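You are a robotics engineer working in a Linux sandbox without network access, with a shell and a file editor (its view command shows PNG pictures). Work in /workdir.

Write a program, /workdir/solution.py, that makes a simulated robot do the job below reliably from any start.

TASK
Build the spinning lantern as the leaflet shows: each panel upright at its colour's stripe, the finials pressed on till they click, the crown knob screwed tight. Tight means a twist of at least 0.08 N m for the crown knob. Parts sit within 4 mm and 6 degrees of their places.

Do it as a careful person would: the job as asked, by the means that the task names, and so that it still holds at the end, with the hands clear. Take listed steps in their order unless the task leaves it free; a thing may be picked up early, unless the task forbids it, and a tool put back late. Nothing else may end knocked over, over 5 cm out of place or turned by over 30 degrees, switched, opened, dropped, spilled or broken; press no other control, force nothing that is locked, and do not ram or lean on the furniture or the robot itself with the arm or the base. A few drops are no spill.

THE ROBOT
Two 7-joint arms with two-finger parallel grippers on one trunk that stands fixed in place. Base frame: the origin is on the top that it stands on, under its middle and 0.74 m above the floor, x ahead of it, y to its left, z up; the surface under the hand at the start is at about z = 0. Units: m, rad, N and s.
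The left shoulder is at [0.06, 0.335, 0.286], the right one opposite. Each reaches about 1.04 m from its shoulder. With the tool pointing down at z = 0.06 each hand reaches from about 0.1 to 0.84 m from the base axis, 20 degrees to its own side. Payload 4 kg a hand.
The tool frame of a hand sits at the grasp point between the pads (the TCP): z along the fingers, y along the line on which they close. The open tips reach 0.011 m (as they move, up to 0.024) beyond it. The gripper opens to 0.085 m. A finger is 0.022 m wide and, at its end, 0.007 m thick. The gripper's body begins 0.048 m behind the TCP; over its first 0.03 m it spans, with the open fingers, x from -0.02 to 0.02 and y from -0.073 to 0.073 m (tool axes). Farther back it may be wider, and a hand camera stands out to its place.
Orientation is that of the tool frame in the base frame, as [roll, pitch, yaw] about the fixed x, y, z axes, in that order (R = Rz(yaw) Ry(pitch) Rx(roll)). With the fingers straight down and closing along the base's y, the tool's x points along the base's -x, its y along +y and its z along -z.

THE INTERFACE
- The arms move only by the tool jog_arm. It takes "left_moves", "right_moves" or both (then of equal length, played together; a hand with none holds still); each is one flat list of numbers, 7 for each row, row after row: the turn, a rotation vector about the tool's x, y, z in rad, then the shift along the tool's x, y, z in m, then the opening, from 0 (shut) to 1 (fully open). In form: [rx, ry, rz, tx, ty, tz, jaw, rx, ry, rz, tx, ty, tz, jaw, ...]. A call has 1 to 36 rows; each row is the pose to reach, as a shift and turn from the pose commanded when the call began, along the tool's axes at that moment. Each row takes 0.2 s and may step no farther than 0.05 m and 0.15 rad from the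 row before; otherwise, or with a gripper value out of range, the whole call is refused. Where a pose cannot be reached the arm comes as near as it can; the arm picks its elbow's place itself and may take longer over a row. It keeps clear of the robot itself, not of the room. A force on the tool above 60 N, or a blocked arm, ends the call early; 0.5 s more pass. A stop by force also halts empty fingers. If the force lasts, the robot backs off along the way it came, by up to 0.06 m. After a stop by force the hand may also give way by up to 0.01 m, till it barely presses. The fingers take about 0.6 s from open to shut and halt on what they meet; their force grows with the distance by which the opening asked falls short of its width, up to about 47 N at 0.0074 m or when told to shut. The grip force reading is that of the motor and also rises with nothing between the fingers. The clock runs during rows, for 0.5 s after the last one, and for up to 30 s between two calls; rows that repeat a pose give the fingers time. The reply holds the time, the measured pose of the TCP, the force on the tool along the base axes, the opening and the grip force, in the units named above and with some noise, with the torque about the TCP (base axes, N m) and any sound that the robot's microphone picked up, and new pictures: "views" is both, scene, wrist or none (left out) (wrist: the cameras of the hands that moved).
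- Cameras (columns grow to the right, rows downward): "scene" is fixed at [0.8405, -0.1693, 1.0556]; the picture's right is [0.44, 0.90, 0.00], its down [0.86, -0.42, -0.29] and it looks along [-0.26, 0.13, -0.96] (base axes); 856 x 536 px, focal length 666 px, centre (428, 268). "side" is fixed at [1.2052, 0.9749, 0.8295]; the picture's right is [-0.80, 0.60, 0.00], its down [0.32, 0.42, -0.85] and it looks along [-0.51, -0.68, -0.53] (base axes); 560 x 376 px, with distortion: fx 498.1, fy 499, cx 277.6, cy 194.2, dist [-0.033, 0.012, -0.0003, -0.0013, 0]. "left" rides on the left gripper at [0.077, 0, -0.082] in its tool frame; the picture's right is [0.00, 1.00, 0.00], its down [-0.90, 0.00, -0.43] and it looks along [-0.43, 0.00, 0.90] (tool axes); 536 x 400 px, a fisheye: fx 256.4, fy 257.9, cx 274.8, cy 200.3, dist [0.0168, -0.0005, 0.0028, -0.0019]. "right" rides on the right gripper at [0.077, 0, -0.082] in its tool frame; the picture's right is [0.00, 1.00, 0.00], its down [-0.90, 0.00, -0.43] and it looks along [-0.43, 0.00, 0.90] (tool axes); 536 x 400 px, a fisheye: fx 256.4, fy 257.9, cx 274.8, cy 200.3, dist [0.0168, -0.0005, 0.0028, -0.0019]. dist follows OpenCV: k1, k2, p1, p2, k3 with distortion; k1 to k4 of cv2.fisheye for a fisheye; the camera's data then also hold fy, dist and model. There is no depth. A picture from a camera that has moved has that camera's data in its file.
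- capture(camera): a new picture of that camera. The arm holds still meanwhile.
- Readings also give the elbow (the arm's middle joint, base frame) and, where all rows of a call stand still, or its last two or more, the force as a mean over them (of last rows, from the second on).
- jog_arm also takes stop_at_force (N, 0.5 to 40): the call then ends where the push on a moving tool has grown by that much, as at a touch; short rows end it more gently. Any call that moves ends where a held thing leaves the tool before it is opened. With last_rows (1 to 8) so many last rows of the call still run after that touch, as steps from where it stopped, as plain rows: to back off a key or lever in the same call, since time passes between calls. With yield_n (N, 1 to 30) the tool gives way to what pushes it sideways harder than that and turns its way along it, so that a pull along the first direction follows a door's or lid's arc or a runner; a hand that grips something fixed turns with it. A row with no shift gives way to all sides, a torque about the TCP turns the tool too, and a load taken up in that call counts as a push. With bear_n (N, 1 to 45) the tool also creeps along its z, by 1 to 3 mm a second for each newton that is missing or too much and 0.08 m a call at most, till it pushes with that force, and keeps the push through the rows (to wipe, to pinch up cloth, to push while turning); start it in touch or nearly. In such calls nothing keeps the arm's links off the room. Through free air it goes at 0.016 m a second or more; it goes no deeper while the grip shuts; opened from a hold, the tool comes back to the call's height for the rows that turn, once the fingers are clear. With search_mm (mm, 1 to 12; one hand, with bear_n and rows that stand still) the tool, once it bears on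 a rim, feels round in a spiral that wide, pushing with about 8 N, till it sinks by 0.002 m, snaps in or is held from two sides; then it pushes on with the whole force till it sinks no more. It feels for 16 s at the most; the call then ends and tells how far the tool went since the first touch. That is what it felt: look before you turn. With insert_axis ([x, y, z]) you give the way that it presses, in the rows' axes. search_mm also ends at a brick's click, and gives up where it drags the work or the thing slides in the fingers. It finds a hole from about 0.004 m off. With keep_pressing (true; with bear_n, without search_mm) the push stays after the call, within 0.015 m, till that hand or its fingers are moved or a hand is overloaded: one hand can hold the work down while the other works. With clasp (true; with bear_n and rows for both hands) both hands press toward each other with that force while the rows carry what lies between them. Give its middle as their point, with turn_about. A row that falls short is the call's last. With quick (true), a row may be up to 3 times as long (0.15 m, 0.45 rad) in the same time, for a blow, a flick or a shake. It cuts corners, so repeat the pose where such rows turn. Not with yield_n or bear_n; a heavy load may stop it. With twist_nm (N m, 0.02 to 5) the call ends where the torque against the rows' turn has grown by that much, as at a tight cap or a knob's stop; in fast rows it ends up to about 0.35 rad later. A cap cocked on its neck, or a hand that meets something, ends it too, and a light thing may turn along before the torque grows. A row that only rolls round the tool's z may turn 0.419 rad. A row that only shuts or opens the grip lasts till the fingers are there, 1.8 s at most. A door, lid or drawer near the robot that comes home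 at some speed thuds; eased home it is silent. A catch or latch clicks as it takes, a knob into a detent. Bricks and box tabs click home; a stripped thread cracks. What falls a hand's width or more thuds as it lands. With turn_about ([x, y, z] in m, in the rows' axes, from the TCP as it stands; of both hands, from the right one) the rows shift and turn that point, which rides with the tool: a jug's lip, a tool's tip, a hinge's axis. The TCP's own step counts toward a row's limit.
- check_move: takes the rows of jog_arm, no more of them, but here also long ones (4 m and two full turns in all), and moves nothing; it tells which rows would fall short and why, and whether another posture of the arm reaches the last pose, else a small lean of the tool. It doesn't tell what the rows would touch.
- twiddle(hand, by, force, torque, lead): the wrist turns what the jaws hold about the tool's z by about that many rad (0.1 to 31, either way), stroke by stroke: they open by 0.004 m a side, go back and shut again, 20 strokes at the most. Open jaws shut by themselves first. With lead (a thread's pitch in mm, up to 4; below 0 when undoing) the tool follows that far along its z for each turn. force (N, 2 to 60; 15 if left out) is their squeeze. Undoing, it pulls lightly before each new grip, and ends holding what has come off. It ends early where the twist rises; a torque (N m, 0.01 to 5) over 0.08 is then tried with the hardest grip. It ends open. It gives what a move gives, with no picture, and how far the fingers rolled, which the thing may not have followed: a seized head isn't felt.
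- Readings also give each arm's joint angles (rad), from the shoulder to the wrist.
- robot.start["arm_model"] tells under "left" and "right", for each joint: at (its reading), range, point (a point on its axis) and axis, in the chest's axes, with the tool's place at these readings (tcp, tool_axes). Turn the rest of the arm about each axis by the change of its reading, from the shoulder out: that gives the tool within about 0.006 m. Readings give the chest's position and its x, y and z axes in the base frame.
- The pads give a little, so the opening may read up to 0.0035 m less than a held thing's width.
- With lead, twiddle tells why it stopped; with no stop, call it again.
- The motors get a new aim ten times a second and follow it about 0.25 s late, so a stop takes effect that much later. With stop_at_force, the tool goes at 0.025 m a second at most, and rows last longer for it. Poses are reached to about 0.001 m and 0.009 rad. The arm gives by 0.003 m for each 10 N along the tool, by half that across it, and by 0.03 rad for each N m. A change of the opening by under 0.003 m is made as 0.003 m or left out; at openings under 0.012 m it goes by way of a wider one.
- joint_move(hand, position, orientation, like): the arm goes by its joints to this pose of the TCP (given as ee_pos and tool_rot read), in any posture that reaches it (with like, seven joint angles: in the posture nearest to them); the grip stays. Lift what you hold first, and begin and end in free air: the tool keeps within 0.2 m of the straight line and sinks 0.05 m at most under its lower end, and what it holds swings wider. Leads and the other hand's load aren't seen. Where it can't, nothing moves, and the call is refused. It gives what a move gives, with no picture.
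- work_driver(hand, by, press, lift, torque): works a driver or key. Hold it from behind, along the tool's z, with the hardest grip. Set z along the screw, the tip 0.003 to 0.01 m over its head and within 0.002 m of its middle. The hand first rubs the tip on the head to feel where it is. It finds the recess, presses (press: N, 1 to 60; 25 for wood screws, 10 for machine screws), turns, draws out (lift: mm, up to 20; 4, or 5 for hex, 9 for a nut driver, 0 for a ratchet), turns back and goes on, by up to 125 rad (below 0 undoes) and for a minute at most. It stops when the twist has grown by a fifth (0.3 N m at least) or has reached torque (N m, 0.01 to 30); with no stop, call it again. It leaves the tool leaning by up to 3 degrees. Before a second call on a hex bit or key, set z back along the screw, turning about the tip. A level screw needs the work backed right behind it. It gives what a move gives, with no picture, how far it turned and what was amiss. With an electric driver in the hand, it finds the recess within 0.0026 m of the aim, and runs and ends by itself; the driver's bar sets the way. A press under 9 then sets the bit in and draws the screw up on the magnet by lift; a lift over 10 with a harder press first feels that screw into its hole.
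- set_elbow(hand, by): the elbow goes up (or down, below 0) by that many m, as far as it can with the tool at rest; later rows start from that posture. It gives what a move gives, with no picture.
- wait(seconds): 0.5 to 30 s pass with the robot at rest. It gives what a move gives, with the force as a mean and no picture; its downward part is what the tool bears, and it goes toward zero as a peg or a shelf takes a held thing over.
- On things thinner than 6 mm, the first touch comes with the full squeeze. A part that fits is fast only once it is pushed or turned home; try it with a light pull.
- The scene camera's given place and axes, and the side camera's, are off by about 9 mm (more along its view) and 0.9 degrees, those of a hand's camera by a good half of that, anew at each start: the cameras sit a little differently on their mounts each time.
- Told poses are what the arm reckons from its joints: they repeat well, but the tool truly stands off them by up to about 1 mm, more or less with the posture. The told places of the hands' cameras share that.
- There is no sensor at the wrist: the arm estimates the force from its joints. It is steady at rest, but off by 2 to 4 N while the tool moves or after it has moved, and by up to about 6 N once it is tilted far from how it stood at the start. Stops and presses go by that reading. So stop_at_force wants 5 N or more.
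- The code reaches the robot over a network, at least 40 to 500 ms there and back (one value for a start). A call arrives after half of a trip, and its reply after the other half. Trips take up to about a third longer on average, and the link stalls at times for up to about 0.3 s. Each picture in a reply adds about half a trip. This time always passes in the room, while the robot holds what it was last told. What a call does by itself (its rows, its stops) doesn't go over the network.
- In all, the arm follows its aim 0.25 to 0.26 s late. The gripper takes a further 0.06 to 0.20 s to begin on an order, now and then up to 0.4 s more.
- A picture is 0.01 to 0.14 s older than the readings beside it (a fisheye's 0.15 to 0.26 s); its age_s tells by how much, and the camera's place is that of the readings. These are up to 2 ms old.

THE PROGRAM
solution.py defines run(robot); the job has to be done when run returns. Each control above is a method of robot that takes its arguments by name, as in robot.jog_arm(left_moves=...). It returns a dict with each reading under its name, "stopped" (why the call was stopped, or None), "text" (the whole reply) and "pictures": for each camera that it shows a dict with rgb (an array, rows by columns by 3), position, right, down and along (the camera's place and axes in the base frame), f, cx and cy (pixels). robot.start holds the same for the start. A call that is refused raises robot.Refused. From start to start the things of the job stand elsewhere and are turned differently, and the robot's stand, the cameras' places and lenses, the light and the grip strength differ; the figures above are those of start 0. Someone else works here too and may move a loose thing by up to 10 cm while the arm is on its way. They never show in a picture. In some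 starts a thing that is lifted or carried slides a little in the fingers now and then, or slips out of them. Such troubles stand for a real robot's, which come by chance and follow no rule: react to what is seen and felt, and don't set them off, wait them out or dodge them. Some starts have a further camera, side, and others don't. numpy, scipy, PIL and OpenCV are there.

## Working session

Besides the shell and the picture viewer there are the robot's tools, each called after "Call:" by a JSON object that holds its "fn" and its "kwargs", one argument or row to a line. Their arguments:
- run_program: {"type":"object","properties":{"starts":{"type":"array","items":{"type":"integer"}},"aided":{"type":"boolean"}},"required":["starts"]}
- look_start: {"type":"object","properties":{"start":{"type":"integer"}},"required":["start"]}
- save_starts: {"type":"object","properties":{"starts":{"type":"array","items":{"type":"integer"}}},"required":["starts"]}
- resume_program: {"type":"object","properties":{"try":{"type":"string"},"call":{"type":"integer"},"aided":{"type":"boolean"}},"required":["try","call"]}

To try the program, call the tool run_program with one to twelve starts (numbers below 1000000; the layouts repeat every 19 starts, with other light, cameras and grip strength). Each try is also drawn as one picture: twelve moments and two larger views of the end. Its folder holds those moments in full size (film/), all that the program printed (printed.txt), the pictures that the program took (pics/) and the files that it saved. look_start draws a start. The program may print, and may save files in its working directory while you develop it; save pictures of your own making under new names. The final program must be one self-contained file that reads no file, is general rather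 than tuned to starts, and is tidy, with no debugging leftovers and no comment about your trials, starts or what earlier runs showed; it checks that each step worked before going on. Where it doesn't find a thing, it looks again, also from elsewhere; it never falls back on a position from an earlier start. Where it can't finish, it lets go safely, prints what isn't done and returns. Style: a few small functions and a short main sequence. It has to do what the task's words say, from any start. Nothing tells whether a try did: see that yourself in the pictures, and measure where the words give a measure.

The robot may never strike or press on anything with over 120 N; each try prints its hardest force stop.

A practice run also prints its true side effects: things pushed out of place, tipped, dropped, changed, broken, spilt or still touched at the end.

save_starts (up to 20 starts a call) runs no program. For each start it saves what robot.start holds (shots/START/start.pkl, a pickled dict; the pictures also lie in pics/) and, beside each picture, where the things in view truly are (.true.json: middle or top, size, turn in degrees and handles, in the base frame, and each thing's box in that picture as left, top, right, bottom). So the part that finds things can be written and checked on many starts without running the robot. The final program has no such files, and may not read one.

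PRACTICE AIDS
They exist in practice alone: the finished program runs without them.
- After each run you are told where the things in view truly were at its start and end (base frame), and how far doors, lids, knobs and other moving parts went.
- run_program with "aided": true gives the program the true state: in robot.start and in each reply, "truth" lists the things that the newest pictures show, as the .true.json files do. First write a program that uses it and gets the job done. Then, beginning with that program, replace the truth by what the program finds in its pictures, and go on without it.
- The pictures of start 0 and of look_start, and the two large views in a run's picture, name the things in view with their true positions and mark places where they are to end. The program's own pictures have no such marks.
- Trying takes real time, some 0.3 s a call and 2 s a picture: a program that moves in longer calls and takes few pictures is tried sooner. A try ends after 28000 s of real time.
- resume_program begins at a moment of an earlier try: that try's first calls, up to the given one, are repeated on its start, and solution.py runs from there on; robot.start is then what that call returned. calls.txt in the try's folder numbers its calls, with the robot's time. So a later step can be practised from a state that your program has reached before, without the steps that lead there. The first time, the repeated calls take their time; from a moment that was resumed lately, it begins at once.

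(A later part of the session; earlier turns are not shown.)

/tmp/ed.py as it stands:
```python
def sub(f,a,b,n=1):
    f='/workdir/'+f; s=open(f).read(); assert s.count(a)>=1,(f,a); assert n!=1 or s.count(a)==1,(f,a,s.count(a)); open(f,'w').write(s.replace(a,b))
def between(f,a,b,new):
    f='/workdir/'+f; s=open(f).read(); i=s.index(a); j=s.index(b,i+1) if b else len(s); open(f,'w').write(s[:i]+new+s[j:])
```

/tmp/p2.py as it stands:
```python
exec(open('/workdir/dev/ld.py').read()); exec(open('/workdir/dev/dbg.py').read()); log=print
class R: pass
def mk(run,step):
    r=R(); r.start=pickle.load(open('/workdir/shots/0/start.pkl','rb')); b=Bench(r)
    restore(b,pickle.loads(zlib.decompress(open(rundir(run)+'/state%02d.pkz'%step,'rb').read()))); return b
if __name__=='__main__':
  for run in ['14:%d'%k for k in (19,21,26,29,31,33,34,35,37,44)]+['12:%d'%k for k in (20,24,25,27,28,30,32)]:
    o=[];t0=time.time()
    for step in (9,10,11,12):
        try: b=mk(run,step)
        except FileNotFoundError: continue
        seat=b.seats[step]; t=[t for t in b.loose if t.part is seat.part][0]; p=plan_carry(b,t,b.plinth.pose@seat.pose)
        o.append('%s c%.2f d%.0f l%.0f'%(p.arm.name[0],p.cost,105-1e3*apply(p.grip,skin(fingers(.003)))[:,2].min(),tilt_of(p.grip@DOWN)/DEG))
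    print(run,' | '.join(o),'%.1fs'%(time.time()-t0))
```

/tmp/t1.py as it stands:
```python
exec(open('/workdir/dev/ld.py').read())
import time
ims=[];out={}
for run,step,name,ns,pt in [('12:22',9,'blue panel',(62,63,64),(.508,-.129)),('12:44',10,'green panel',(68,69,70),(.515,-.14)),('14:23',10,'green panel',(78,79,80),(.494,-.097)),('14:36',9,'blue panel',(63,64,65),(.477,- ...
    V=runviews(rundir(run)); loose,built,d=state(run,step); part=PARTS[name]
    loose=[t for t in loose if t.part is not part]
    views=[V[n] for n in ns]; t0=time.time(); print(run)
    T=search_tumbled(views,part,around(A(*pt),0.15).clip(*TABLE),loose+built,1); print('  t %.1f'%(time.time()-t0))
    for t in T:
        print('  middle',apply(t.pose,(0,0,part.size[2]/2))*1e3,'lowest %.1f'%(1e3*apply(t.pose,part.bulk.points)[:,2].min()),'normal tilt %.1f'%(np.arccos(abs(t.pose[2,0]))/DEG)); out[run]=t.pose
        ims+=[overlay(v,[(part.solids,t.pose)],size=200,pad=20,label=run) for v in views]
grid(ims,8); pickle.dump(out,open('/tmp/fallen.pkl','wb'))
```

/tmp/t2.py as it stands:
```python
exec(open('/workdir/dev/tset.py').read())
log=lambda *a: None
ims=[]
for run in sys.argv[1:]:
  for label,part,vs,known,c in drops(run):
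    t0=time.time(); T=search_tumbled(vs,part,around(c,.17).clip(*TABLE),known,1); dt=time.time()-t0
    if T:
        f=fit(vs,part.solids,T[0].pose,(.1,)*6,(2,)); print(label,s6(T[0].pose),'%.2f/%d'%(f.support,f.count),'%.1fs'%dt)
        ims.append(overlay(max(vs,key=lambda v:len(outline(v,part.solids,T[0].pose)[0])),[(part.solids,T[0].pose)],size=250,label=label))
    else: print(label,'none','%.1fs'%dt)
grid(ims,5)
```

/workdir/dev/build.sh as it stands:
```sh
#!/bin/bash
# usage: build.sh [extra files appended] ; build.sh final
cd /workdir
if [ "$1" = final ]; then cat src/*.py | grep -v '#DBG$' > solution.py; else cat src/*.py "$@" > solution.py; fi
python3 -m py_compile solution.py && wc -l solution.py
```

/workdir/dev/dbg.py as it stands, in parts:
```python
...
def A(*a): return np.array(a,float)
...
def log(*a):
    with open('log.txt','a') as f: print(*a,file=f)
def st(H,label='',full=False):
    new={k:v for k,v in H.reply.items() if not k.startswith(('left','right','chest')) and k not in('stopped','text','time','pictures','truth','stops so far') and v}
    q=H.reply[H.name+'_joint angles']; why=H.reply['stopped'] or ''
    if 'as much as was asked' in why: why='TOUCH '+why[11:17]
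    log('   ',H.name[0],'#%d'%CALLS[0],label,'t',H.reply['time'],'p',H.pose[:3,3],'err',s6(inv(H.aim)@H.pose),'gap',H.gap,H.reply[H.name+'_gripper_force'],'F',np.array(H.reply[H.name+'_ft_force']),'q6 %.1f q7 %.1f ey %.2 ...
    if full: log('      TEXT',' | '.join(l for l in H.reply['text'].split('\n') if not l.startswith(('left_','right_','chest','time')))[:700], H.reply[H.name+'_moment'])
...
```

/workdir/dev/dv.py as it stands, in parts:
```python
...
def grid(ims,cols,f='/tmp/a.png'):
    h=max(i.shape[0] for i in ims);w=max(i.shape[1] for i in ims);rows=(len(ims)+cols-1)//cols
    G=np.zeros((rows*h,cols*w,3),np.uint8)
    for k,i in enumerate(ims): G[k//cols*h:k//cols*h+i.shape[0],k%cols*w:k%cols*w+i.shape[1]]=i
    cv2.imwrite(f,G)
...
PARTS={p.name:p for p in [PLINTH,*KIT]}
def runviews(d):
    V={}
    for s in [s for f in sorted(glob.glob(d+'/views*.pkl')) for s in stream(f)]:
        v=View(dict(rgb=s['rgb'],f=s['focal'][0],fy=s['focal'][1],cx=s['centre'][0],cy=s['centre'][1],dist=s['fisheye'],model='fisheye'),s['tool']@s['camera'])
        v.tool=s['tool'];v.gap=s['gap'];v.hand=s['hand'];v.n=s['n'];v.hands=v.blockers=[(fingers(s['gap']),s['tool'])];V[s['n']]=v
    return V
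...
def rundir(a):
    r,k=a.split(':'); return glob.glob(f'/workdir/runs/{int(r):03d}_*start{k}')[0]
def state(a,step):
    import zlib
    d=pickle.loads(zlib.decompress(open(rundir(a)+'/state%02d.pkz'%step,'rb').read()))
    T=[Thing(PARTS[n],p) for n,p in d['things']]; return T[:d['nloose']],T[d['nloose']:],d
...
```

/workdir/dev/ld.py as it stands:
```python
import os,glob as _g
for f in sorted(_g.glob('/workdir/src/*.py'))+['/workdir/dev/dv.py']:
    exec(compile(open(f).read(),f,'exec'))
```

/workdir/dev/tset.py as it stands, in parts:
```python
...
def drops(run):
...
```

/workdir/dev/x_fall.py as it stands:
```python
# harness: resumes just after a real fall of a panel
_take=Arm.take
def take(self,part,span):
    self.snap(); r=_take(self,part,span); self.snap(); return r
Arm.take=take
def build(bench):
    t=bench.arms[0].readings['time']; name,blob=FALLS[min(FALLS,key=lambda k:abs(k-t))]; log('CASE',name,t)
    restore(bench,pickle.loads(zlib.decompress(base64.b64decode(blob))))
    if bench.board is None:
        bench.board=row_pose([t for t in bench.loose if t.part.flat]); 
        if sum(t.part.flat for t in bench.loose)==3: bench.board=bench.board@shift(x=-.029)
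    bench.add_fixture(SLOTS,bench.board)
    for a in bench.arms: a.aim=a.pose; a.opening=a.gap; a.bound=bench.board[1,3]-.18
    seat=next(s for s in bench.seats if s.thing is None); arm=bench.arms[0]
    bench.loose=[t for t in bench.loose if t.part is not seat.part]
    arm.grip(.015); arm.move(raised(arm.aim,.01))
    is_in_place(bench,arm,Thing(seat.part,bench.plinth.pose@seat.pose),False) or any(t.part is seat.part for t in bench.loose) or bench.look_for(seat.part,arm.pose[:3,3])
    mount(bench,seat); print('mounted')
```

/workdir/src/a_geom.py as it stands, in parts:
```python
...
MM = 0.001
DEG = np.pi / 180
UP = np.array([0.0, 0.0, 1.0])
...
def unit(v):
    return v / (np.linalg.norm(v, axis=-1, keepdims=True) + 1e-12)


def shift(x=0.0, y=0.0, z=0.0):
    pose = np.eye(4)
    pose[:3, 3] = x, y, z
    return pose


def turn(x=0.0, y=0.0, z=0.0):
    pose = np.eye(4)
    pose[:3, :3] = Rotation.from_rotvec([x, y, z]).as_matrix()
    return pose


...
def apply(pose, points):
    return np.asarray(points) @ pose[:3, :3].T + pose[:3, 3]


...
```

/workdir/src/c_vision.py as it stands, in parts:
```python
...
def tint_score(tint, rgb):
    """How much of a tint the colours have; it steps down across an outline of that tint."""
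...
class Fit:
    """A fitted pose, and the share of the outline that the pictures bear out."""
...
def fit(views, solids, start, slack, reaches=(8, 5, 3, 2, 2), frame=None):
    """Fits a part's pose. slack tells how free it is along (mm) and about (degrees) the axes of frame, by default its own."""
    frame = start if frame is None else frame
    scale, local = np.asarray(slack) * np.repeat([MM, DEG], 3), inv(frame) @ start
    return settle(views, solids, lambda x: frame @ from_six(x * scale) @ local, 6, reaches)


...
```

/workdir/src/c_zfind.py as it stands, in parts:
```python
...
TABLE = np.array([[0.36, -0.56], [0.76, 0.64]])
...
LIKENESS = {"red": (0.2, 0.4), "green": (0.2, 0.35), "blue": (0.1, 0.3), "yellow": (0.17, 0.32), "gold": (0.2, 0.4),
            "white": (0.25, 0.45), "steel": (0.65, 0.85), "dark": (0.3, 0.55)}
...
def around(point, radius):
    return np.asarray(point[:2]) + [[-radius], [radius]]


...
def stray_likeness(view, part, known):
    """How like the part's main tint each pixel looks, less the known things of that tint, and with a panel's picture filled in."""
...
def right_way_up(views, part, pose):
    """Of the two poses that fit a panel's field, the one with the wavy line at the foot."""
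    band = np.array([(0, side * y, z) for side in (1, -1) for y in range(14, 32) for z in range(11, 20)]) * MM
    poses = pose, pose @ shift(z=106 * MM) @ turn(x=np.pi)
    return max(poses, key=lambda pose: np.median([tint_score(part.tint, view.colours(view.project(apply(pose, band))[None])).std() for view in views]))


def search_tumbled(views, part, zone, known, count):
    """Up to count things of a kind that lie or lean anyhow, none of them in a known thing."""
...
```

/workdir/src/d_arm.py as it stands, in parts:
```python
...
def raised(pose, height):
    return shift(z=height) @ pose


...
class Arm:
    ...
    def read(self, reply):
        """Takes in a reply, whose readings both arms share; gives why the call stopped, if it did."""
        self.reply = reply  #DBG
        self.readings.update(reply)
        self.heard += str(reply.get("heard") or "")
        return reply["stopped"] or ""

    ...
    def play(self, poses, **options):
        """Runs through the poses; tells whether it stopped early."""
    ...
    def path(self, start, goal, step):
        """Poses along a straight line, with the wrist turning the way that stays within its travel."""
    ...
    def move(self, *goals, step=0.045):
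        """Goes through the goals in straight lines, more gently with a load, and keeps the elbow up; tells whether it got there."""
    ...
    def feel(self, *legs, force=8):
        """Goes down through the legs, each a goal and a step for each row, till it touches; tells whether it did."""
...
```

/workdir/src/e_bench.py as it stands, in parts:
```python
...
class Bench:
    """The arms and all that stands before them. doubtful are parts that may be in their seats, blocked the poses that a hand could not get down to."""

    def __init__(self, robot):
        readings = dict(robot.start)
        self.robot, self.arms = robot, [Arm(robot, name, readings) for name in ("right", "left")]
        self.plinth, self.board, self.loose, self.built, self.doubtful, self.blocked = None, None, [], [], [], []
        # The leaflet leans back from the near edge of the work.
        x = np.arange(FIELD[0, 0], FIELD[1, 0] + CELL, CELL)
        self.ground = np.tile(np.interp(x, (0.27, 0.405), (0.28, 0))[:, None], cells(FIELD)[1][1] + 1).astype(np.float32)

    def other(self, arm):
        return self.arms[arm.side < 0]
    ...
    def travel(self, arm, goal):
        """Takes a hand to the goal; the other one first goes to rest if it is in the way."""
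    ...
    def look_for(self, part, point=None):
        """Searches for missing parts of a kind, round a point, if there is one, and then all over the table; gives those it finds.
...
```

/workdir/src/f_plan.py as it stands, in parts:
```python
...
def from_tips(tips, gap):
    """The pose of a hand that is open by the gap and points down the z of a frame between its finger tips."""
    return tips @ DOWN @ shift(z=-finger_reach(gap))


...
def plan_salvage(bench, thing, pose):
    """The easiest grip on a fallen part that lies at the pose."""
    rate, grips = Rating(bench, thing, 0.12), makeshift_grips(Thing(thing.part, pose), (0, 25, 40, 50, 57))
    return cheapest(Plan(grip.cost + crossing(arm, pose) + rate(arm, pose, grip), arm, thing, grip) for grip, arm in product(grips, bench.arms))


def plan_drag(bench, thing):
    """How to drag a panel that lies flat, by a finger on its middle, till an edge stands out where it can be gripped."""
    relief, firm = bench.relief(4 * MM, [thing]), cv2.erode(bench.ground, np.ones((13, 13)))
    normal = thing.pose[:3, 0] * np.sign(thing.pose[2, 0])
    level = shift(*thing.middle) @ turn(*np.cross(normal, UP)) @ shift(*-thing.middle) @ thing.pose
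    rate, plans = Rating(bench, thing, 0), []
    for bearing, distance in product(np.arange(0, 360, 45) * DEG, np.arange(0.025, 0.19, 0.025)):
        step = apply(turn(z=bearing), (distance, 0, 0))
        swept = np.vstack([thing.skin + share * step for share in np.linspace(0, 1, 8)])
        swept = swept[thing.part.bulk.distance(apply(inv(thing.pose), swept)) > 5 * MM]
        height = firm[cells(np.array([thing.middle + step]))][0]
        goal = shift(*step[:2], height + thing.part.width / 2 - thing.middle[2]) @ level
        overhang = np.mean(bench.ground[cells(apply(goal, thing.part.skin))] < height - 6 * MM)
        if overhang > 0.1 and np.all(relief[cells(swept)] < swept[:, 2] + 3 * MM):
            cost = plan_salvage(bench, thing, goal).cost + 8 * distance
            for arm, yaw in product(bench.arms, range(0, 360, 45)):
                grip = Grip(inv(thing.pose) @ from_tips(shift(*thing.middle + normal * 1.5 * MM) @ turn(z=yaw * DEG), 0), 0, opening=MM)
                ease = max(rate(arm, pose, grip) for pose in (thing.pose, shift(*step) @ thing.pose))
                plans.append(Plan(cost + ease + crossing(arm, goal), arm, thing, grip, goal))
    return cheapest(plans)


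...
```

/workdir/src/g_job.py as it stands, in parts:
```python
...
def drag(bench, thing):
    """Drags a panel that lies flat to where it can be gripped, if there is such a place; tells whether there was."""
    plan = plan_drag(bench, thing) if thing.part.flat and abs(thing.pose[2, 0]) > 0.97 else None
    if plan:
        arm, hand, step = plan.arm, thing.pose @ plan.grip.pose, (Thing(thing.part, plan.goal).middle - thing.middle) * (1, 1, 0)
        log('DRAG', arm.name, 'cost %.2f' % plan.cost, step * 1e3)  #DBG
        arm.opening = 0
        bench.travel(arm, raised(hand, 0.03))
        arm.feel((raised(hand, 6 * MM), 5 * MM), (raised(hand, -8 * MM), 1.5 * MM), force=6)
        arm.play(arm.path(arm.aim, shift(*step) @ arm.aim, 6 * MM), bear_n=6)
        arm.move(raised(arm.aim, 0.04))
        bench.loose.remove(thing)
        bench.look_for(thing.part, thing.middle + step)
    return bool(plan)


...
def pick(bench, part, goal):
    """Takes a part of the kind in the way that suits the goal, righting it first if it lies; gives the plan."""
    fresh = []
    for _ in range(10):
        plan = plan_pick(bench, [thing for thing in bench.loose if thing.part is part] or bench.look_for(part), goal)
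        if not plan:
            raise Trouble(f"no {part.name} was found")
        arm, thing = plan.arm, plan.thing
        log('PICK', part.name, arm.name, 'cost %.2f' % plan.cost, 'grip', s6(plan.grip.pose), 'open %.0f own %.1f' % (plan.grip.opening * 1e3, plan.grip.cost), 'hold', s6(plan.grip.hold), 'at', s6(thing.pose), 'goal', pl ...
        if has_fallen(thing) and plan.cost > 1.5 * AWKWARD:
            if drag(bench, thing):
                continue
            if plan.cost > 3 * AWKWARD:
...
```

Call:
{"fn": "resume_program", "kwargs": {
  "try": "012_start44",
  "call": 209
}}

```text
start 44: the program ran to its end; ended at 913 s after 160 calls; force stops 0; side effects: none; picture: runs/018_start44/film.png
truly, at the start (base frame, m): lantern plinth middle [0.556, 0.081, 0.013], turned 177.0 degrees; battery tea light middle [0.704, -0.33, 0.016], turned 43.0 degrees; battery tea light middle [0.567, -0.186, 0.019], turned 36.0 degrees; lantern spindle middle [0.565, 0.22, 0.068], turned 90.0 degrees; picture drum middle [0.592, -0.118, 0.028], turned 161.0 degrees; vane wheel middle [0.463, -0.113, 0.018], turned -22.0 degrees; grooved post middle [0.669, 0.22, 0.082], turned 90.0 degrees; grooved post middle [0.617, 0.22, 0.082], turned 90.0 degrees; grooved post middle [0.513, 0.22, 0.082], turned 90.0 degrees; grooved post middle [0.461, 0.22, 0.082], turned 90.0 degrees; red lantern panel middle [0.65, -0.275, 0.061], turned 90.0 degrees; yellow lantern panel middle [0.592, -0.275, 0.061], turned 90.0 degrees; green lantern panel middle [0.534, -0.275, 0.061], turned 90.0 degrees; blue lantern panel middle [0.476, -0.275, 0.061], turned 90.0 degrees; roof frame middle [0.544, 0.434, 0.023], turned -85.0 degrees; corner finial middle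 [0.67, 0.28, 0.019], turned 90.0 degrees
truly, at the end (base frame, m): lantern plinth middle [0.556, 0.081, 0.013], turned 177.0 degrees; battery tea light middle [0.584, 0.081, 0.029], turned 50.0 degrees; battery tea light middle [0.529, 0.082, 0.029], turned -94.0 degrees; lantern spindle middle [0.556, 0.081, 0.068], turned 75.0 degrees; picture drum middle [0.556, 0.082, 0.091], turned 177.0 degrees; vane wheel middle [0.556, 0.082, 0.121], turned -68.0 degrees; grooved post middle [0.608, 0.024, 0.081], turned 88.0 degrees; grooved post middle [0.613, 0.134, 0.081], turned 87.0 degrees; grooved post middle [0.498, 0.029, 0.081], turned 87.0 degrees; grooved post middle [0.503, 0.139, 0.081], turned 87.0 degrees; red lantern panel middle [0.652, -0.276, 0.061], turned 89.0 degrees; yellow lantern panel middle [0.594, -0.275, 0.061], turned 89.0 degrees; green lantern panel middle [0.553, 0.026, 0.079], turned 177.0 degrees; blue lantern panel middle [0.61, 0.079, 0.079], turned -93.0 degrees; roof frame middle [0.544, 0.434, 0.023], turned -85.0 degrees; corner finial middle [0.67, 0.28, 0.019], turned 90.0 degrees
mounted
```

Call:
{"fn": "resume_program", "kwargs": {
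  "try": "016_start46",
  "call": 289
}}

```text
start 46: the program ran to its end; ended at 891 s after 65 calls; force stops 0; side effects: none; picture: runs/019_start46/film.png
truly, at the start (base frame, m): lantern plinth middle [0.513, 0.113, 0.013], turned -86.0 degrees; battery tea light middle [0.678, -0.061, 0.019], turned -95.0 degrees; battery tea light middle [0.69, -0.174, 0.019], turned -96.0 degrees; lantern spindle middle [0.565, 0.27, 0.068], turned 90.0 degrees; picture drum middle [0.644, 0.002, 0.02], turned 96.0 degrees; vane wheel middle [0.523, -0.085, 0.018], turned 88.0 degrees; grooved post middle [0.669, 0.27, 0.082], turned 90.0 degrees; grooved post middle [0.617, 0.27, 0.082], turned 90.0 degrees; grooved post middle [0.513, 0.27, 0.082], turned 90.0 degrees; grooved post middle [0.461, 0.27, 0.082], turned 90.0 degrees; red lantern panel middle [0.65, -0.225, 0.061], turned 90.0 degrees; yellow lantern panel middle [0.592, -0.225, 0.061], turned 90.0 degrees; green lantern panel middle [0.534, -0.225, 0.061], turned 90.0 degrees; blue lantern panel middle [0.476, -0.225, 0.061], turned 90.0 degrees; roof frame middle [0.488, 0.456, 0.023], turned 19.0 degrees; corner finial middle [0.652, 0.332, 0.016], turned 1.0 degrees
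truly, at the end (base frame, m): lantern plinth middle [0.513, 0.113, 0.013], turned -86.0 degrees; battery tea light middle [0.515, 0.085, 0.029], turned -78.0 degrees; battery tea light middle [0.512, 0.14, 0.029], turned 93.0 degrees; lantern spindle middle [0.513, 0.112, 0.068], turned 32.0 degrees; picture drum middle [0.514, 0.112, 0.091], turned 96.0 degrees; vane wheel middle [0.513, 0.113, 0.121], turned 71.0 degrees; grooved post middle [0.455, 0.164, 0.081], turned 94.0 degrees; grooved post middle [0.572, 0.061, 0.081], turned 92.0 degrees; grooved post middle [0.565, 0.171, 0.081], turned 94.0 degrees; grooved post middle [0.462, 0.054, 0.081], turned 94.0 degrees; red lantern panel middle [0.498, -0.006, 0.02], turned -168.0 degrees; yellow lantern panel middle [0.517, 0.058, 0.079], turned 3.0 degrees; green lantern panel middle [0.569, 0.116, 0.079], turned -86.0 degrees; blue lantern panel middle [0.51, 0.168, 0.079], turned -176.0 degrees; roof frame middle [0.488, 0.456, 0.023], turned 19.0 degrees; corner finial middle [0.652, 0.328, 0.016], turned -90.0 degrees
Not done: no red panel was found
```

```bash
cd /workdir; grep -v "^    [rl] #\|^  view" runs/019_start46/log.txt | cut -c1-170 | head -40; echo; grep -v "^    [rl] #\|^  view\|^  fit" runs/018_start44/log.txt | cut -c1-190 | head -50
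```

```text
CASE 016_start46 571.5
   tumbled? red panel [538.7 33.7 37.7 | 14.6 -108.7 30.0] 0.79 0.34/309
   tumbled? red panel [552.4 2.3 152.3 | 164.9 22.7 -68.2] 0.34 0.24/477
   tumbled? red panel [472.5 -36.1 92.0 | 101.5 121.6 11.9] 0.12 0.37/324
   tumbled? red panel [477.5 89.1 -7.1 | 45.6 56.4 -67.9] 0.73 0.30/207
   tumbled? red panel [522.6 54.4 111.0 | -127.4 93.3 8.4] 0.31 0.59/33
   tumbled? red panel [532.0 3.7 99.0 | 28.6 -39.0 95.0] 0.22 0.19/373
   tumbled? red panel [358.3 235.2 -19.0 | 55.7 3.6 159.5] 0.13 0.37/183
   tumbled? red panel [589.0 92.5 156.8 | -86.1 21.2 -103.9] 0.12 0.24/188
   tumbled? red panel [551.1 79.8 98.4 | -27.0 1.9 98.1] 0.09 0.19/232
   tumbled? red panel [572.5 -121.8 170.9 | -21.4 86.9 -35.7] 0.10 0.18/266
   tumbled? red panel [533.3 -376.2 170.4 | -89.7 -54.7 89.4] 0.03 0.22/80
   tumbled? red panel [611.1 -155.0 161.0 | 15.4 -66.4 74.1] 0.04 0.20/303
   tumbled? red panel [507.1 -6.6 70.5 | -84.5 -116.4 -23.8] 0.71 0.50/104
   tumbled? red panel [493.9 93.8 50.5 | 27.5 44.3 -80.9] 0.32 0.27/103
   tumbled? red panel [546.6 -39.7 91.3 | -66.6 -103.6 -20.4] 0.22 0.38/282
   tumbled? red panel [358.8 232.0 -18.0 | 56.2 8.5 160.1] 0.13 0.32/182
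   tumbled? red panel [613.0 117.9 193.0 | 19.5 77.3 54.4] 0.11 0.17/189
   tumbled? red panel [580.8 50.8 30.5 | -61.4 6.1 130.1] 0.08 0.33/57
STEP 12 red panel call 325 cpu 204 wall 1223
   tumbled? red panel [497.5 -3.2 25.1 | -91.9 73.7 68.2] 0.74 0.63/97
   tumbled? red panel [493.6 92.9 47.1 | 43.5 -27.0 88.3] 0.28 0.29/104
   tumbled? red panel [539.3 -35.2 91.0 | -71.4 -103.2 -21.1] 0.22 0.38/242
   tumbled? red panel [359.1 235.4 -17.3 | 55.5 -0.4 160.2] 0.13 0.32/180
   tumbled? red panel [620.8 141.8 224.5 | 120.9 -104.9 56.6] 0.11 0.48/213
   tumbled? red panel [499.1 38.6 54.9 | 14.3 65.8 82.3] 0.08 0.25/104
TROUBLE no red panel was found
END wall 1418

CASE 012_start44 463.9
   tumbled? green panel [520.6 -84.7 9.7 | -70.7 53.3 82.1] 0.89 0.86/446
found green panel [520.6 -84.7 9.7 | -70.7 53.3 82.1] 0
STEP 10 green panel call 210 cpu 14 wall 676
PICK green panel right cost 19.78 grip [-16.5 -48.8 22.5 | -25.9 87.3 25.9] open 26 own 3.0 hold [-0.0 -64.4 22.5 | -69.3 69.3 69.3] at [520.6 -84.7 11.9 | -70.7 53.3 82.1] goal False
DRAG right cost 22.05 [ 53.033 -53.033  -0.   ]
      TEXT right joints allow a turn about the tool's z of: [5.76, -1.745] [-0.3, 0.17, 0.03]
   tumbled? green panel [520.8 -89.6 9.2 | -67.9 56.1 78.5] 0.89 0.79/444
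found green panel [520.8 -89.6 9.2 | -67.9 56.1 78.5] 0
PICK green panel right cost 11.89 grip [-16.5 -48.8 22.5 | -25.9 87.3 25.9] open 26 own 3.0 hold [-0.0 -64.4 22.5 | -69.3 69.3 69.3] at [520.8 -89.6 11.6 | -67.9 56.1 78.5] goal False
      TEXT right hand out of reach, approached as far as the arm can: row 1 (row 1: joint 6 at its end (1 is at the shoulder); short by 0.004 m and 0.0 rad) | right joints allow a turn about
  ! grab failed
PICK green panel right cost 18.42 grip [-16.5 -48.8 22.5 | -25.9 87.3 25.9] open 26 own 3.0 hold [-0.0 -64.4 22.5 | -69.3 69.3 69.3] at [521.1 -89.9 11.3 | -67.9 56.5 78.6] goal False
DRAG right cost 8.02 [-53.033 -53.033  -0.   ]
   tumbled? green panel [519.8 -90.4 9.0 | -67.6 56.2 78.5] 0.93 0.79/484
found green panel [519.8 -90.4 9.0 | -67.6 56.2 78.5] 0
PICK green panel right cost 15.22 grip [-16.5 -48.8 22.5 | -25.9 87.3 25.9] open 26 own 3.0 hold [-0.0 -64.4 22.5 | -69.3 69.3 69.3] at [519.8 -90.4 11.5 | -67.6 56.2 78.5] goal False
DRAG right cost 7.56 [-53.033 -53.033  -0.   ]
   tumbled? green panel [518.1 -92.2 7.9 | -65.1 63.6 84.7] 0.92 0.82/358
found green panel [518.1 -92.2 7.9 | -65.1 63.6 84.7] 0
PICK green panel left cost 5.07 grip [-13.9 42.4 52.5 | 25.9 87.3 -25.9] open 34 own 2.3 hold [0.0 59.4 52.5 | 69.3 69.3 -69.3] at [518.1 -92.2 7.0 | -65.1 63.6 84.7] goal False
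  ! not sighted
   tumbled? green panel [517.4 -92.7 10.7 | -68.0 57.2 77.9] 0.89 0.80/506
found green panel [517.4 -92.7 10.7 | -68.0 57.2 77.9] 0
PICK green panel right cost 14.95 grip [-16.5 -48.8 22.5 | -25.9 87.3 25.9] open 26 own 3.0 hold [-0.0 -64.4 22.5 | -69.3 69.3 69.3] at [517.4 -92.7 11.3 | -68.0 57.2 77.9] goal False
DRAG right cost 7.35 [-53.033 -53.033  -0.   ]
   tumbled? green panel [515.9 -94.4 8.9 | -67.7 56.6 77.5] 0.93 0.80/482
found green panel [515.9 -94.4 8.9 | -67.7 56.6 77.5] 0
PICK green panel right cost 12.75 grip [-16.5 -48.8 22.5 | -25.9 87.3 25.9] open 26 own 3.0 hold [-0.0 -64.4 22.5 | -69.3 69.3 69.3] at [515.9 -94.4 11.8 | -67.7 56.6 77.5] goal False
DRAG right cost 7.72 [-53.033 -53.033  -0.   ]
      TEXT right joints allow a turn about the tool's z of: [5.934, -2.094] [-0.25, 0.23, 0.21]
   tumbled? green panel [513.8 -98.1 9.0 | -67.6 57.1 76.6] 0.94 0.79/482
found green panel [513.8 -98.1 9.0 | -67.6 57.1 76.6] 0
PICK green panel right cost 13.82 grip [-13.9 -42.4 52.5 | -25.9 87.3 25.9] open 34 own 2.3 hold [-0.0 -59.4 52.5 | -69.3 69.3 69.3] at [513.8 -98.1 11.9 | -67.6 57.1 76.6] goal False
DRAG right cost 8.99 [-53.033 -53.033  -0.   ]
   tumbled? green panel [512.2 -100.2 9.3 | -67.5 57.3 76.5] 0.94 0.79/482
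found green panel [512.2 -100.2 9.3 | -67.5 57.3 76.5] 0
PICK green panel right cost 7.61 grip [-13.9 -42.4 52.5 | -25.9 87.3 25.9] open 34 own 2.3 hold [-0.0 -59.4 52.5 | -69.3 69.3 69.3] at [512.2 -100.2 11.9 | -67.5 57.3 76.5] goal False
      TEXT right hand out of reach, approached as far as the arm can: row 3 (row 3: joint 6 at its end (1 is at the shoulder); short by 0.012 m and 0.0 rad) | right joints allow a turn about
   in hand change [-1.9 -0.1 -2.6 | 0.3 5.1 0.3]
HANDOVER to left cost 0.57 grip [0.0 18.1 87.0 | -122.0 -122.0 -10.7] hand [520.5 154.8 243.8 | -32.1 -30.8 -85.6]
   fitting cost 0.17
   in hand change [-0.8 -0.1 0.2 | 0.1 0.6 -0.1] first 0.85
   offsets [[-0.3, -0.1, -0.0], [0.4, 0.2, 0.0]]
   height -0.7 lateral [0.1834 0.1086]
END wall 1468
```

```bash
cd /workdir; grep -A9 "^DRAG" runs/018_start44/log.txt | sed -n 20,32p | cut -c1-230; cat > /tmp/t7.py <<'E'
exec(open('/workdir/dev/ld.py').read())
V=runviews(rundir('19:46')); loose,built,d=state('16:46',12); part=PARTS['red panel']; loose=[t for t in loose if t.part is not part]
ns=sorted(V)[:6]; print(ns); ims=[]
for n in ns:
    v=V[n]; ims.append(cv2.resize(v.rgb.astype(np.uint8)[:,:,::-1],None,fx=.6,fy=.6).copy())
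for n in ns:
    ims.append(cv2.resize(np.dstack([stray_likeness(V[n],part,loose+built)*255]*3).astype(np.uint8),None,fx=.6,fy=.6))
grid(ims[:3]+ims[6:9]+ims[3:6]+ims[9:],3)
E
python3 /tmp/t7.py
```

```text
    r #244 play9  t 578.5 p [ 0.4702 -0.147   0.2102] err [0.2 0.1 -0.2 | 0.1 0.0 -0.0] gap 0.0 28.2 F [-0.3  1.1 -0.5] q6 1.1 q7 -0.5 ey -0.28 sw -0.09 tw -0.4  
  view 74 right
--
DRAG right cost 7.56 [-53.033 -53.033  -0.   ]
    r #250 play9  t 600.1 p [ 0.4949 -0.0755  0.1608] err [0.2 0.2 -0.3 | 0.2 -0.4 -0.4] gap 0.0 28.5 F [ 2.4  1.9 -0.1] q6 1.1 q7 0.2 ey -0.26 sw -0.26 tw 0.4  
    r #251 play8  t 602.5 p [ 0.51   -0.0507  0.1046] err [-0.1 0.5 -0.6 | 0.4 0.0 -0.0] gap 0.0 28.2 F [-1.2  1.8  0.1] q6 1.0 q7 1.1 ey -0.28 sw -0.49 tw 1.5  
    r #252 ELBOW -0.49 -> -0.12 t 604.6 p [ 0.5099 -0.0508  0.1043] err [-0.1 0.4 -0.3 | 0.3 0.0 0.2] gap 0.0 28.4 F [ 0.9  1.7 -1.6] q6 0.9 q7 1.4 ey -0.21 sw -0.12 tw 1.5  
    r #253 play5  t 606.4 p [ 0.5137 -0.0448  0.076 ] err [-0.4 0.3 -0.0 | 0.3 0.2 0.0] gap 0.0 28.5 F [ 0.2  1.  -1.1] q6 0.9 q7 1.6 ey -0.21 sw -0.18 tw 1.8  
    r #254 play15 {'stop_at_force': 6} t 610.0 p [ 0.5135 -0.0443  0.0454] err [0.1 0.5 -0.1 | -0.1 -0.0 0.0] gap 0.0 28.0 F [ 0.7 -0.2  1.4] q6 0.8 q7 1.6 ey -0.20 sw -0.15 tw 1.8 TOUCH row 13 {'stopped in row 13 (right hand)': "
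    r #255 play13 {'bear_n': 6} t 613.5 p [ 0.4601 -0.0986  0.0345] err [-0.5 -0.7 10.8 | -0.1 -0.0 0.1] gap 0.0 28.3 F [ 1.   1.7 -0.3] q6 0.6 q7 1.6 ey -0.23 sw -0.14 tw 1.8  
    r #256 play2  t 614.8 p [ 0.4597 -0.0978  0.0743] err [0.3 -0.4 11.0 | -0.1 -0.0 0.0] gap 0.0 28.5 F [-0.7  0.9 -0.7] q6 0.7 q7 1.7 ey -0.24 sw -0.15 tw 1.8  
    r #257 play9  t 617.4 p [ 0.4646 -0.1183  0.1307] err [0.1 0.7 -0.5 | 0.1 0.2 0.1] gap 0.0 28.0 F [0.1 1.5 0.5] q6 0.9 q7 0.9 ey -0.23 sw -0.00 tw 0.9  
    r #258 play8  t 619.9 p [ 0.4695 -0.1413  0.1948] err [0.8 -0.1 -0.8 | -0.2 0.1 0.1] gap 0.0 28.4 F [-1.3  0.3 -0.2] q6 1.0 q7 0.0 ey -0.22 sw 0.15 tw -0.2  
[75, 76, 77, 78, 79, 80]
```

View /tmp/a.png

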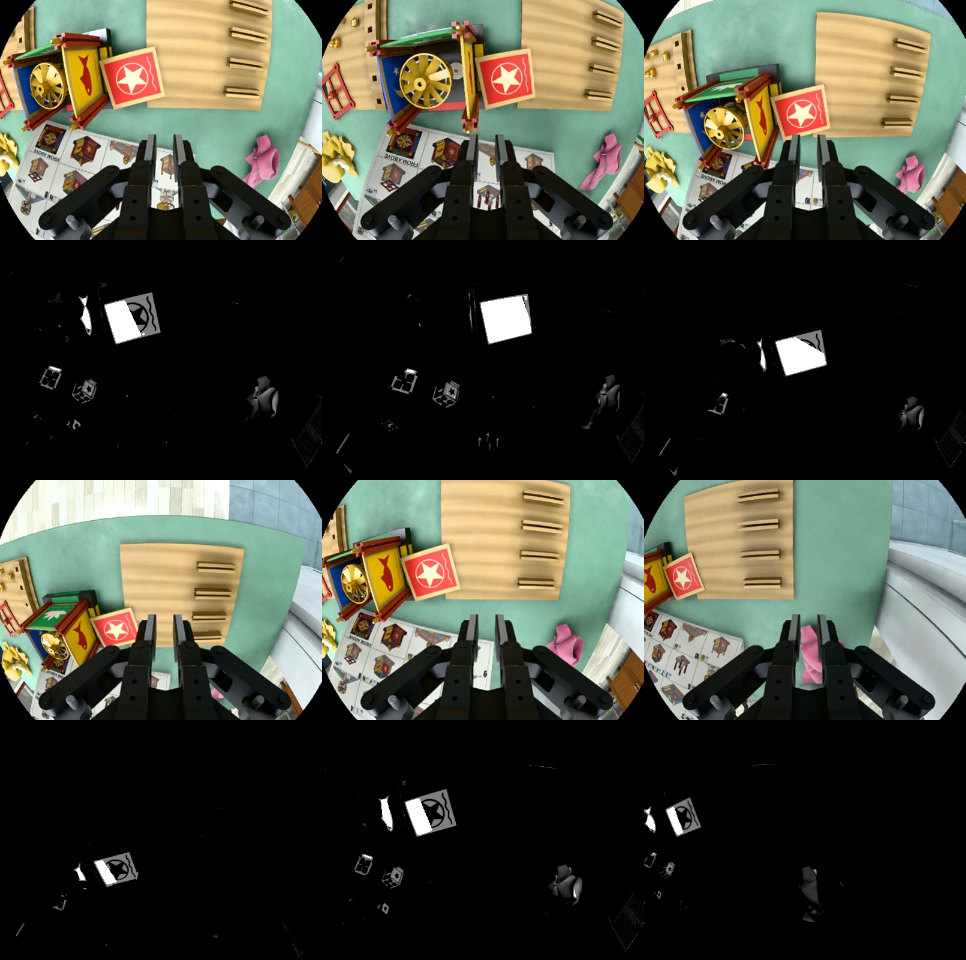

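```bash
cd /workdir; cat > /tmp/e4.py <<'E'
exec(open('/tmp/ed.py').read())
between('src/c_zfind.py',"    if part.flat:\n        vivid","def level_map",'''    if part.flat:
        score, image = tint_score(part.tint, view.rgb) * (image > 0), 0.5 * image
        for share, value in ((0.6, 0.8), (0.85, 0.9), (1.15, 1)):
            vivid = cv2.erode((score > share * LIKENESS[part.tint][1]).astype(np.uint8), None)
            for blob in map(cv2.convexHull, cv2.findContours(vivid, cv2.RETR_EXTERNAL, cv2.CHAIN_APPROX_SIMPLE)[0]):
                if cv2.contourArea(blob) < (0.6 * view.focal[0]) ** 2:
                    cv2.fillConvexPoly(image, blob, value)
    return image


''')
E
python3 /tmp/e4.py; cat >> /tmp/t7.py <<'E'
for ns in ((75,76,77),(78,79,80,81)):
    vs=[V[n] for n in ns]; search_tumbled(vs,part,around(A(.52,-.016),.17).clip(*TABLE),loose+built,1)
E
(python3 /tmp/t7.py > /tmp/o1.txt; python3 /tmp/t1.py >> /tmp/o1.txt) 2>&1 & python3 /tmp/t2.py 17:0 17:3 17:7 | grep panel; wait; grep tumbled /tmp/o1.txt
cat > dev/x_dragtest.py <<'E'
def mount(bench,seat):
    part=seat.part; arm=bench.arms[0]
    for bearing,force,settle,step,yaw in ((180,6,0,6,90),(0,8,4,3,90),(180,14,4,3,90),(0,8,4,3,180),(270,8,4,3,180),(270,14,4,3,90)):
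        thing=next(t for t in bench.loose if t.part is part); mid=thing.middle
        hand=from_tips(shift(*mid+UP*1.5*MM)@turn(z=-yaw*DEG),0); d=apply(turn(z=bearing*DEG),(.025,0,0))
        arm.opening=0; bench.travel(arm,raised(hand,.03))
        arm.feel((raised(hand, 6 * MM), 5 * MM), (raised(hand, -8 * MM), 1.5 * MM), force=6)
        arm.play([arm.aim]*settle+arm.path(arm.aim, shift(*d) @ arm.aim, step * MM), bear_n=force); st(arm,'dragged',True)
        arm.move(raised(arm.aim,.04)); bench.loose.remove(thing); T=bench.look_for(part,mid)
        print(bearing,force,settle,step,yaw,((T[0].middle-mid)*1e3).round(1),arm.name)
E
dev/build.sh dev/dbg.py /tmp/falls.py dev/x_fall.py dev/x_dragtest.py
```

```text
17:0 blue panel [596.4 -195.3 47.5 | -73.8 65.2 75.5] 0.83/526 11.4s
17:0 green panel [547.2 -226.5 27.7 | 23.6 87.3 13.7] 0.75/496 11.2s
17:3 blue panel none 26.7s
17:3 green panel none 23.1s
17:7 blue panel none 30.3s
17:7 green panel [479.4 -218.2 36.4 | 132.7 18.3 -93.8] 0.78/298 8.9s
   tumbled? red panel [508.4 -57.0 9.8 | -69.52 54.61 81.72] 0.85 0.79/447
   tumbled? red panel [508.5 -56.9 9.1 | -69.02 54.58 82.09] 0.79 0.78/354
   tumbled? blue panel [470.7 -114.2 -0.7 | -27.07 -19.07 -106.85] 0.92 0.94/486
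   tumbled? green panel [520.5 -84.8 9.7 | -70.84 53.34 81.92] 0.91 0.86/471
   tumbled? green panel [489.5 -113.6 0.7 | -22.03 -31.87 -67.65] 0.86 0.86/530
   tumbled? blue panel [423.7 -322.8 30.5 | 127.97 -0.00 126.36] 0.93 0.99/308
   tumbled? red panel [508.4 -57.4 8.8 | -53.59 -67.53 -64.80] 0.89 0.96/261
1832 solution.py
```

```bash
cd /workdir; cat > /tmp/t8.py <<'E'
exec(open('/workdir/dev/tset.py').read())
ims=[]
label,part,vs,known,c=[d for d in drops('17:3') if 'green' in d[0]][0]
for v in vs: ims.append(cv2.resize(v.rgb.astype(np.uint8)[:,:,::-1],None,fx=.6,fy=.6).copy())
for v in vs: ims.append(cv2.resize(np.dstack([stray_likeness(v,part,known)*255]*3).astype(np.uint8),None,fx=.6,fy=.6))
for v in vs: ims.append(cv2.resize(np.dstack([tint_score('green',v.rgb).clip(0,.6)*425]*3).astype(np.uint8),None,fx=.6,fy=.6))
grid(ims,3); search_tumbled(vs,part,around(c,.17).clip(*TABLE),known,1)
E
python3 /tmp/t8.py
```

```text
   tumbled? green panel [400.0 -59.6 -10.5 | -85.4 -2.3 -129.0] 0.76 0.58/372
   tumbled? green panel [480.5 -118.8 124.3 | 2.4 157.6 67.5] 0.36 0.38/361
   tumbled? green panel [408.7 -90.1 -62.3 | -0.5 -74.0 -146.2] 0.23 0.40/184
```

View /tmp/a.png

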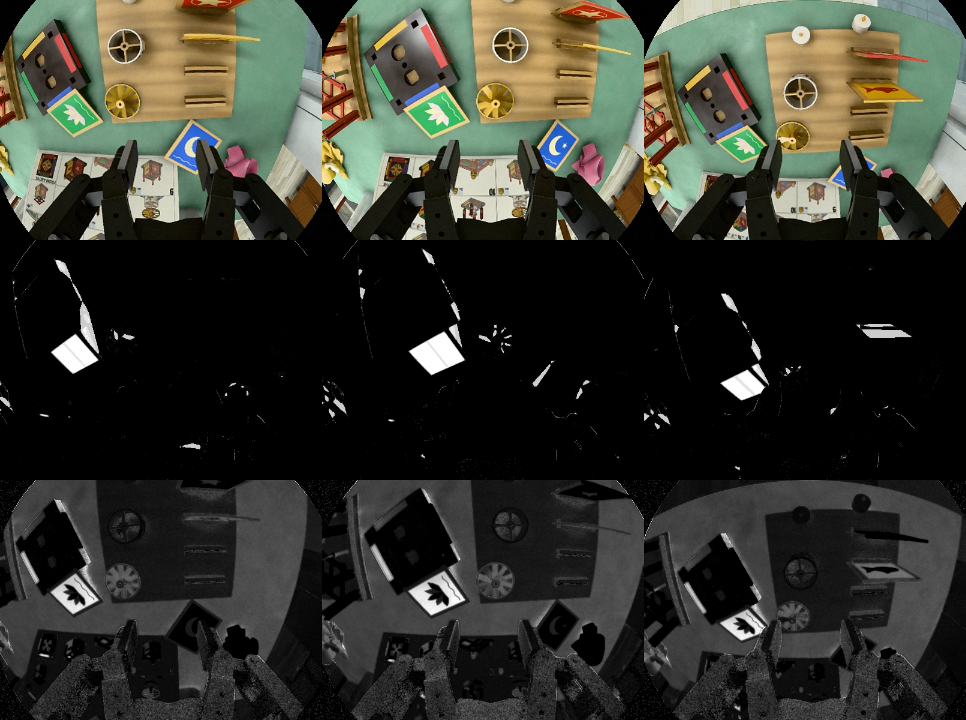

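```bash
cd /workdir; cat > /tmp/e5.py <<'E'
exec(open('/tmp/ed.py').read())
between('src/c_zfind.py',"        rough = shift(*zone[0]) @ local\n","        log('   tumbled?'",'''        found = Fit(shift(*zone[0]) @ local @ shift(*-middle), 0, 0)
        for _ in range(3):
            rough = found.pose @ shift(*middle)
            starts = [shift(z=random.normal() * 0.1 * size.max()) @ rough @ turn(*random.normal(size=3) * 0.2) @ turn(x=way * np.pi / 2) for way in range(24)]
            fits = [fit(views, part.solids, start @ shift(*-middle), (8,) * 6, (13, 9, 6, 4, 3), rough) for start in starts]
            found = max(fits + [found], key=Fit.merit)
        found = fit(views, part.solids, right_way_up(views, part, found.pose) if part.flat else found.pose, (3,) * 6, (4, 3, 2, 2), rough)
''')
E
python3 /tmp/e5.py; (python3 /tmp/t7.py > /tmp/o1.txt; python3 /tmp/t1.py >> /tmp/o1.txt) 2>&1 & python3 /tmp/t2.py 17:0 17:3 17:7 | grep -v spindle; wait; grep tumbled /tmp/o1.txt; dev/build.sh dev/dbg.py /tmp/falls.py dev/x_fall.py dev/x_dragtest.py
```

```text
17:0 blue panel [596.4 -195.3 47.5 | -73.8 65.2 75.5] 0.83/526 20.6s
17:0 post [594.4 94.0 9.7 | -63.7 78.0 -75.5] 0.95/184 18.7s
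17:0 green panel [547.2 -226.5 27.7 | 23.6 87.3 13.7] 0.75/496 18.0s
17:3 blue panel none 45.8s
17:3 post [578.7 151.2 45.4 | -102.9 10.4 -14.3] 0.91/217 9.9s
17:3 green panel [471.2 -96.4 16.5 | -39.5 -87.8 -63.5] 0.77/318 13.4s
17:7 blue panel none 49.4s
17:7 post [641.9 177.8 7.5 | 77.9 54.7 58.4] 0.75/173 10.0s
17:7 green panel [479.4 -218.2 36.3 | 132.7 18.3 -93.8] 0.78/298 14.6s
   tumbled? red panel [508.4 -57.0 9.8 | -69.53 54.60 81.71] 0.85 0.79/447
   tumbled? red panel [508.6 -56.9 9.1 | -69.00 54.59 82.13] 0.79 0.78/354
   tumbled? blue panel [470.7 -114.2 -0.7 | -27.06 -19.08 -106.85] 0.92 0.94/486
   tumbled? green panel [520.5 -84.8 9.7 | -70.84 53.34 81.92] 0.91 0.86/471
   tumbled? green panel [489.5 -113.6 0.7 | -22.03 -31.87 -67.65] 0.86 0.86/530
   tumbled? blue panel [423.7 -322.8 30.5 | 127.98 -0.00 126.36] 0.93 0.99/308
   tumbled? red panel [508.4 -57.4 8.8 | -53.61 -67.55 -64.77] 0.89 0.95/261
1834 solution.py
```

Call:
{"fn": "resume_program", "kwargs": {
  "try": "016_start46",
  "call": 289
}}

```text
start 46: the program ran to its end; ended at 847 s after 79 calls; force stops 0; side effects: none; picture: runs/020_start46/film.png
truly, at the start (base frame, m): lantern plinth middle [0.513, 0.113, 0.013], turned -86.0 degrees; battery tea light middle [0.678, -0.061, 0.019], turned -95.0 degrees; battery tea light middle [0.69, -0.174, 0.019], turned -96.0 degrees; lantern spindle middle [0.565, 0.27, 0.068], turned 90.0 degrees; picture drum middle [0.644, 0.002, 0.02], turned 96.0 degrees; vane wheel middle [0.523, -0.085, 0.018], turned 88.0 degrees; grooved post middle [0.669, 0.27, 0.082], turned 90.0 degrees; grooved post middle [0.617, 0.27, 0.082], turned 90.0 degrees; grooved post middle [0.513, 0.27, 0.082], turned 90.0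 degrees; grooved post middle [0.461, 0.27, 0.082], turned 90.0 degrees; red lantern panel middle [0.65, -0.225, 0.061], turned 90.0 degrees; yellow lantern panel middle [0.592, -0.225, 0.061], turned 90.0 degrees; green lantern panel middle [0.534, -0.225, 0.061], turned 90.0 degrees; blue lantern panel middle [0.476, -0.225, 0.061], turned 90.0 degrees; roof frame middle [0.488, 0.456, 0.023], turned 19.0 degrees; corner finial middle [0.652, 0.332, 0.016], turned 1.0 degrees
truly, at the end (base frame, m): lantern plinth middle [0.513, 0.113, 0.013], turned -86.0 degrees; battery tea light middle [0.515, 0.085, 0.029], turned -78.0 degrees; battery tea light middle [0.512, 0.14, 0.029], turned 93.0 degrees; picture drum middle [0.514, 0.112, 0.091], turned 96.0 degrees; vane wheel middle [0.513, 0.113, 0.121], turned 71.0 degrees; grooved post middle [0.455, 0.164, 0.081], turned 94.0 degrees; grooved post middle [0.572, 0.061, 0.081], turned 92.0 degrees; grooved post middle [0.565, 0.171, 0.081], turned 94.0 degrees; grooved post middle [0.462, 0.054, 0.081], turned 94.0 degrees; red lantern panel middle [0.526, -0.134, 0.01], turned -115.0 degrees; yellow lantern panel middle [0.517, 0.058, 0.079], turned 3.0 degrees; green lantern panel middle [0.569, 0.116, 0.079], turned -86.0 degrees; blue lantern panel middle [0.51, 0.168, 0.079], turned -176.0 degrees; roof frame middle [0.488, 0.456, 0.023], turned 19.0 degrees; corner finial middle [0.652, 0.328, 0.016], turned -90.0 degrees; corner finial middle [0.67, 0.378, 0.019], turned 90.0 degrees
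180 6 0 6 90 [-19.1   0.2  -0.1] right
0 8 4 3 90 [12.9  0.6  0.3] right
180 14 4 3 90 [-18.6   1.1   0.3] right
0 8 4 3 180 [18.2  1.   0.3] right
270 8 4 3 180 [  0.3 -11.8  -0.5] right
270 14 4 3 90 [-17.5 -85.8  -0.3] right
mounted
```

```bash
cd /workdir; cat > /tmp/e6.py <<'E'
exec(open('/tmp/ed.py').read())
sub('src/g_job.py',"""        arm.play(arm.path(arm.aim, shift(*step) @ arm.aim, 6 * MM), bear_n=6)
        arm.move(raised(arm.aim, 0.04))
        bench.loose.remove(thing)
        bench.look_for(thing.part, thing.middle + step)
""","""        arm.play(arm.path(arm.aim, shift(*step + 6 * MM * unit(step)) @ arm.aim, 6 * MM), bear_n=6)
        arm.move(raised(arm.aim, 0.04))
        bench.loose.remove(thing)
        for after in bench.look_for(thing.part, thing.middle + step):
            if (after.middle - thing.middle) @ step < 0.4 * step @ step:
                bench.snags.append(unit(step))
""")
sub('src/f_plan.py',"cost = plan_salvage(bench, thing, goal).cost + 8 * distance","cost = plan_salvage(bench, thing, goal).cost + 8 * distance + 6 * sum(unit(step) @ snag > 0.9 for snag in bench.snags)")
sub('src/e_bench.py','''    """The arms and all that stands before them. doubtful are parts that may be in their seats, blocked the poses that a hand could not get down to."""''','''    """The arms and all that stands before them.

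    doubtful are parts that may be in their seats, blocked the poses that a hand could not get down to,
    and snags the directions in which a fallen part would not be dragged."""''')
sub('src/e_bench.py',"        self.plinth, self.board, self.loose, self.built, self.doubtful, self.blocked = None, None, [], [], [], []\n","        self.plinth, self.board, self.loose, self.built = None, None, [], []\n        self.doubtful, self.blocked, self.snags = [], [], []\n")
sub('src/g_job.py',"    for _ in range(10):\n        plan = plan_pick","    for _ in range(14):\n        plan = plan_pick")
E
python3 /tmp/e6.py; dev/build.sh dev/dbg.py /tmp/falls.py dev/x_fall.py
```

```text
1830 solution.py
```

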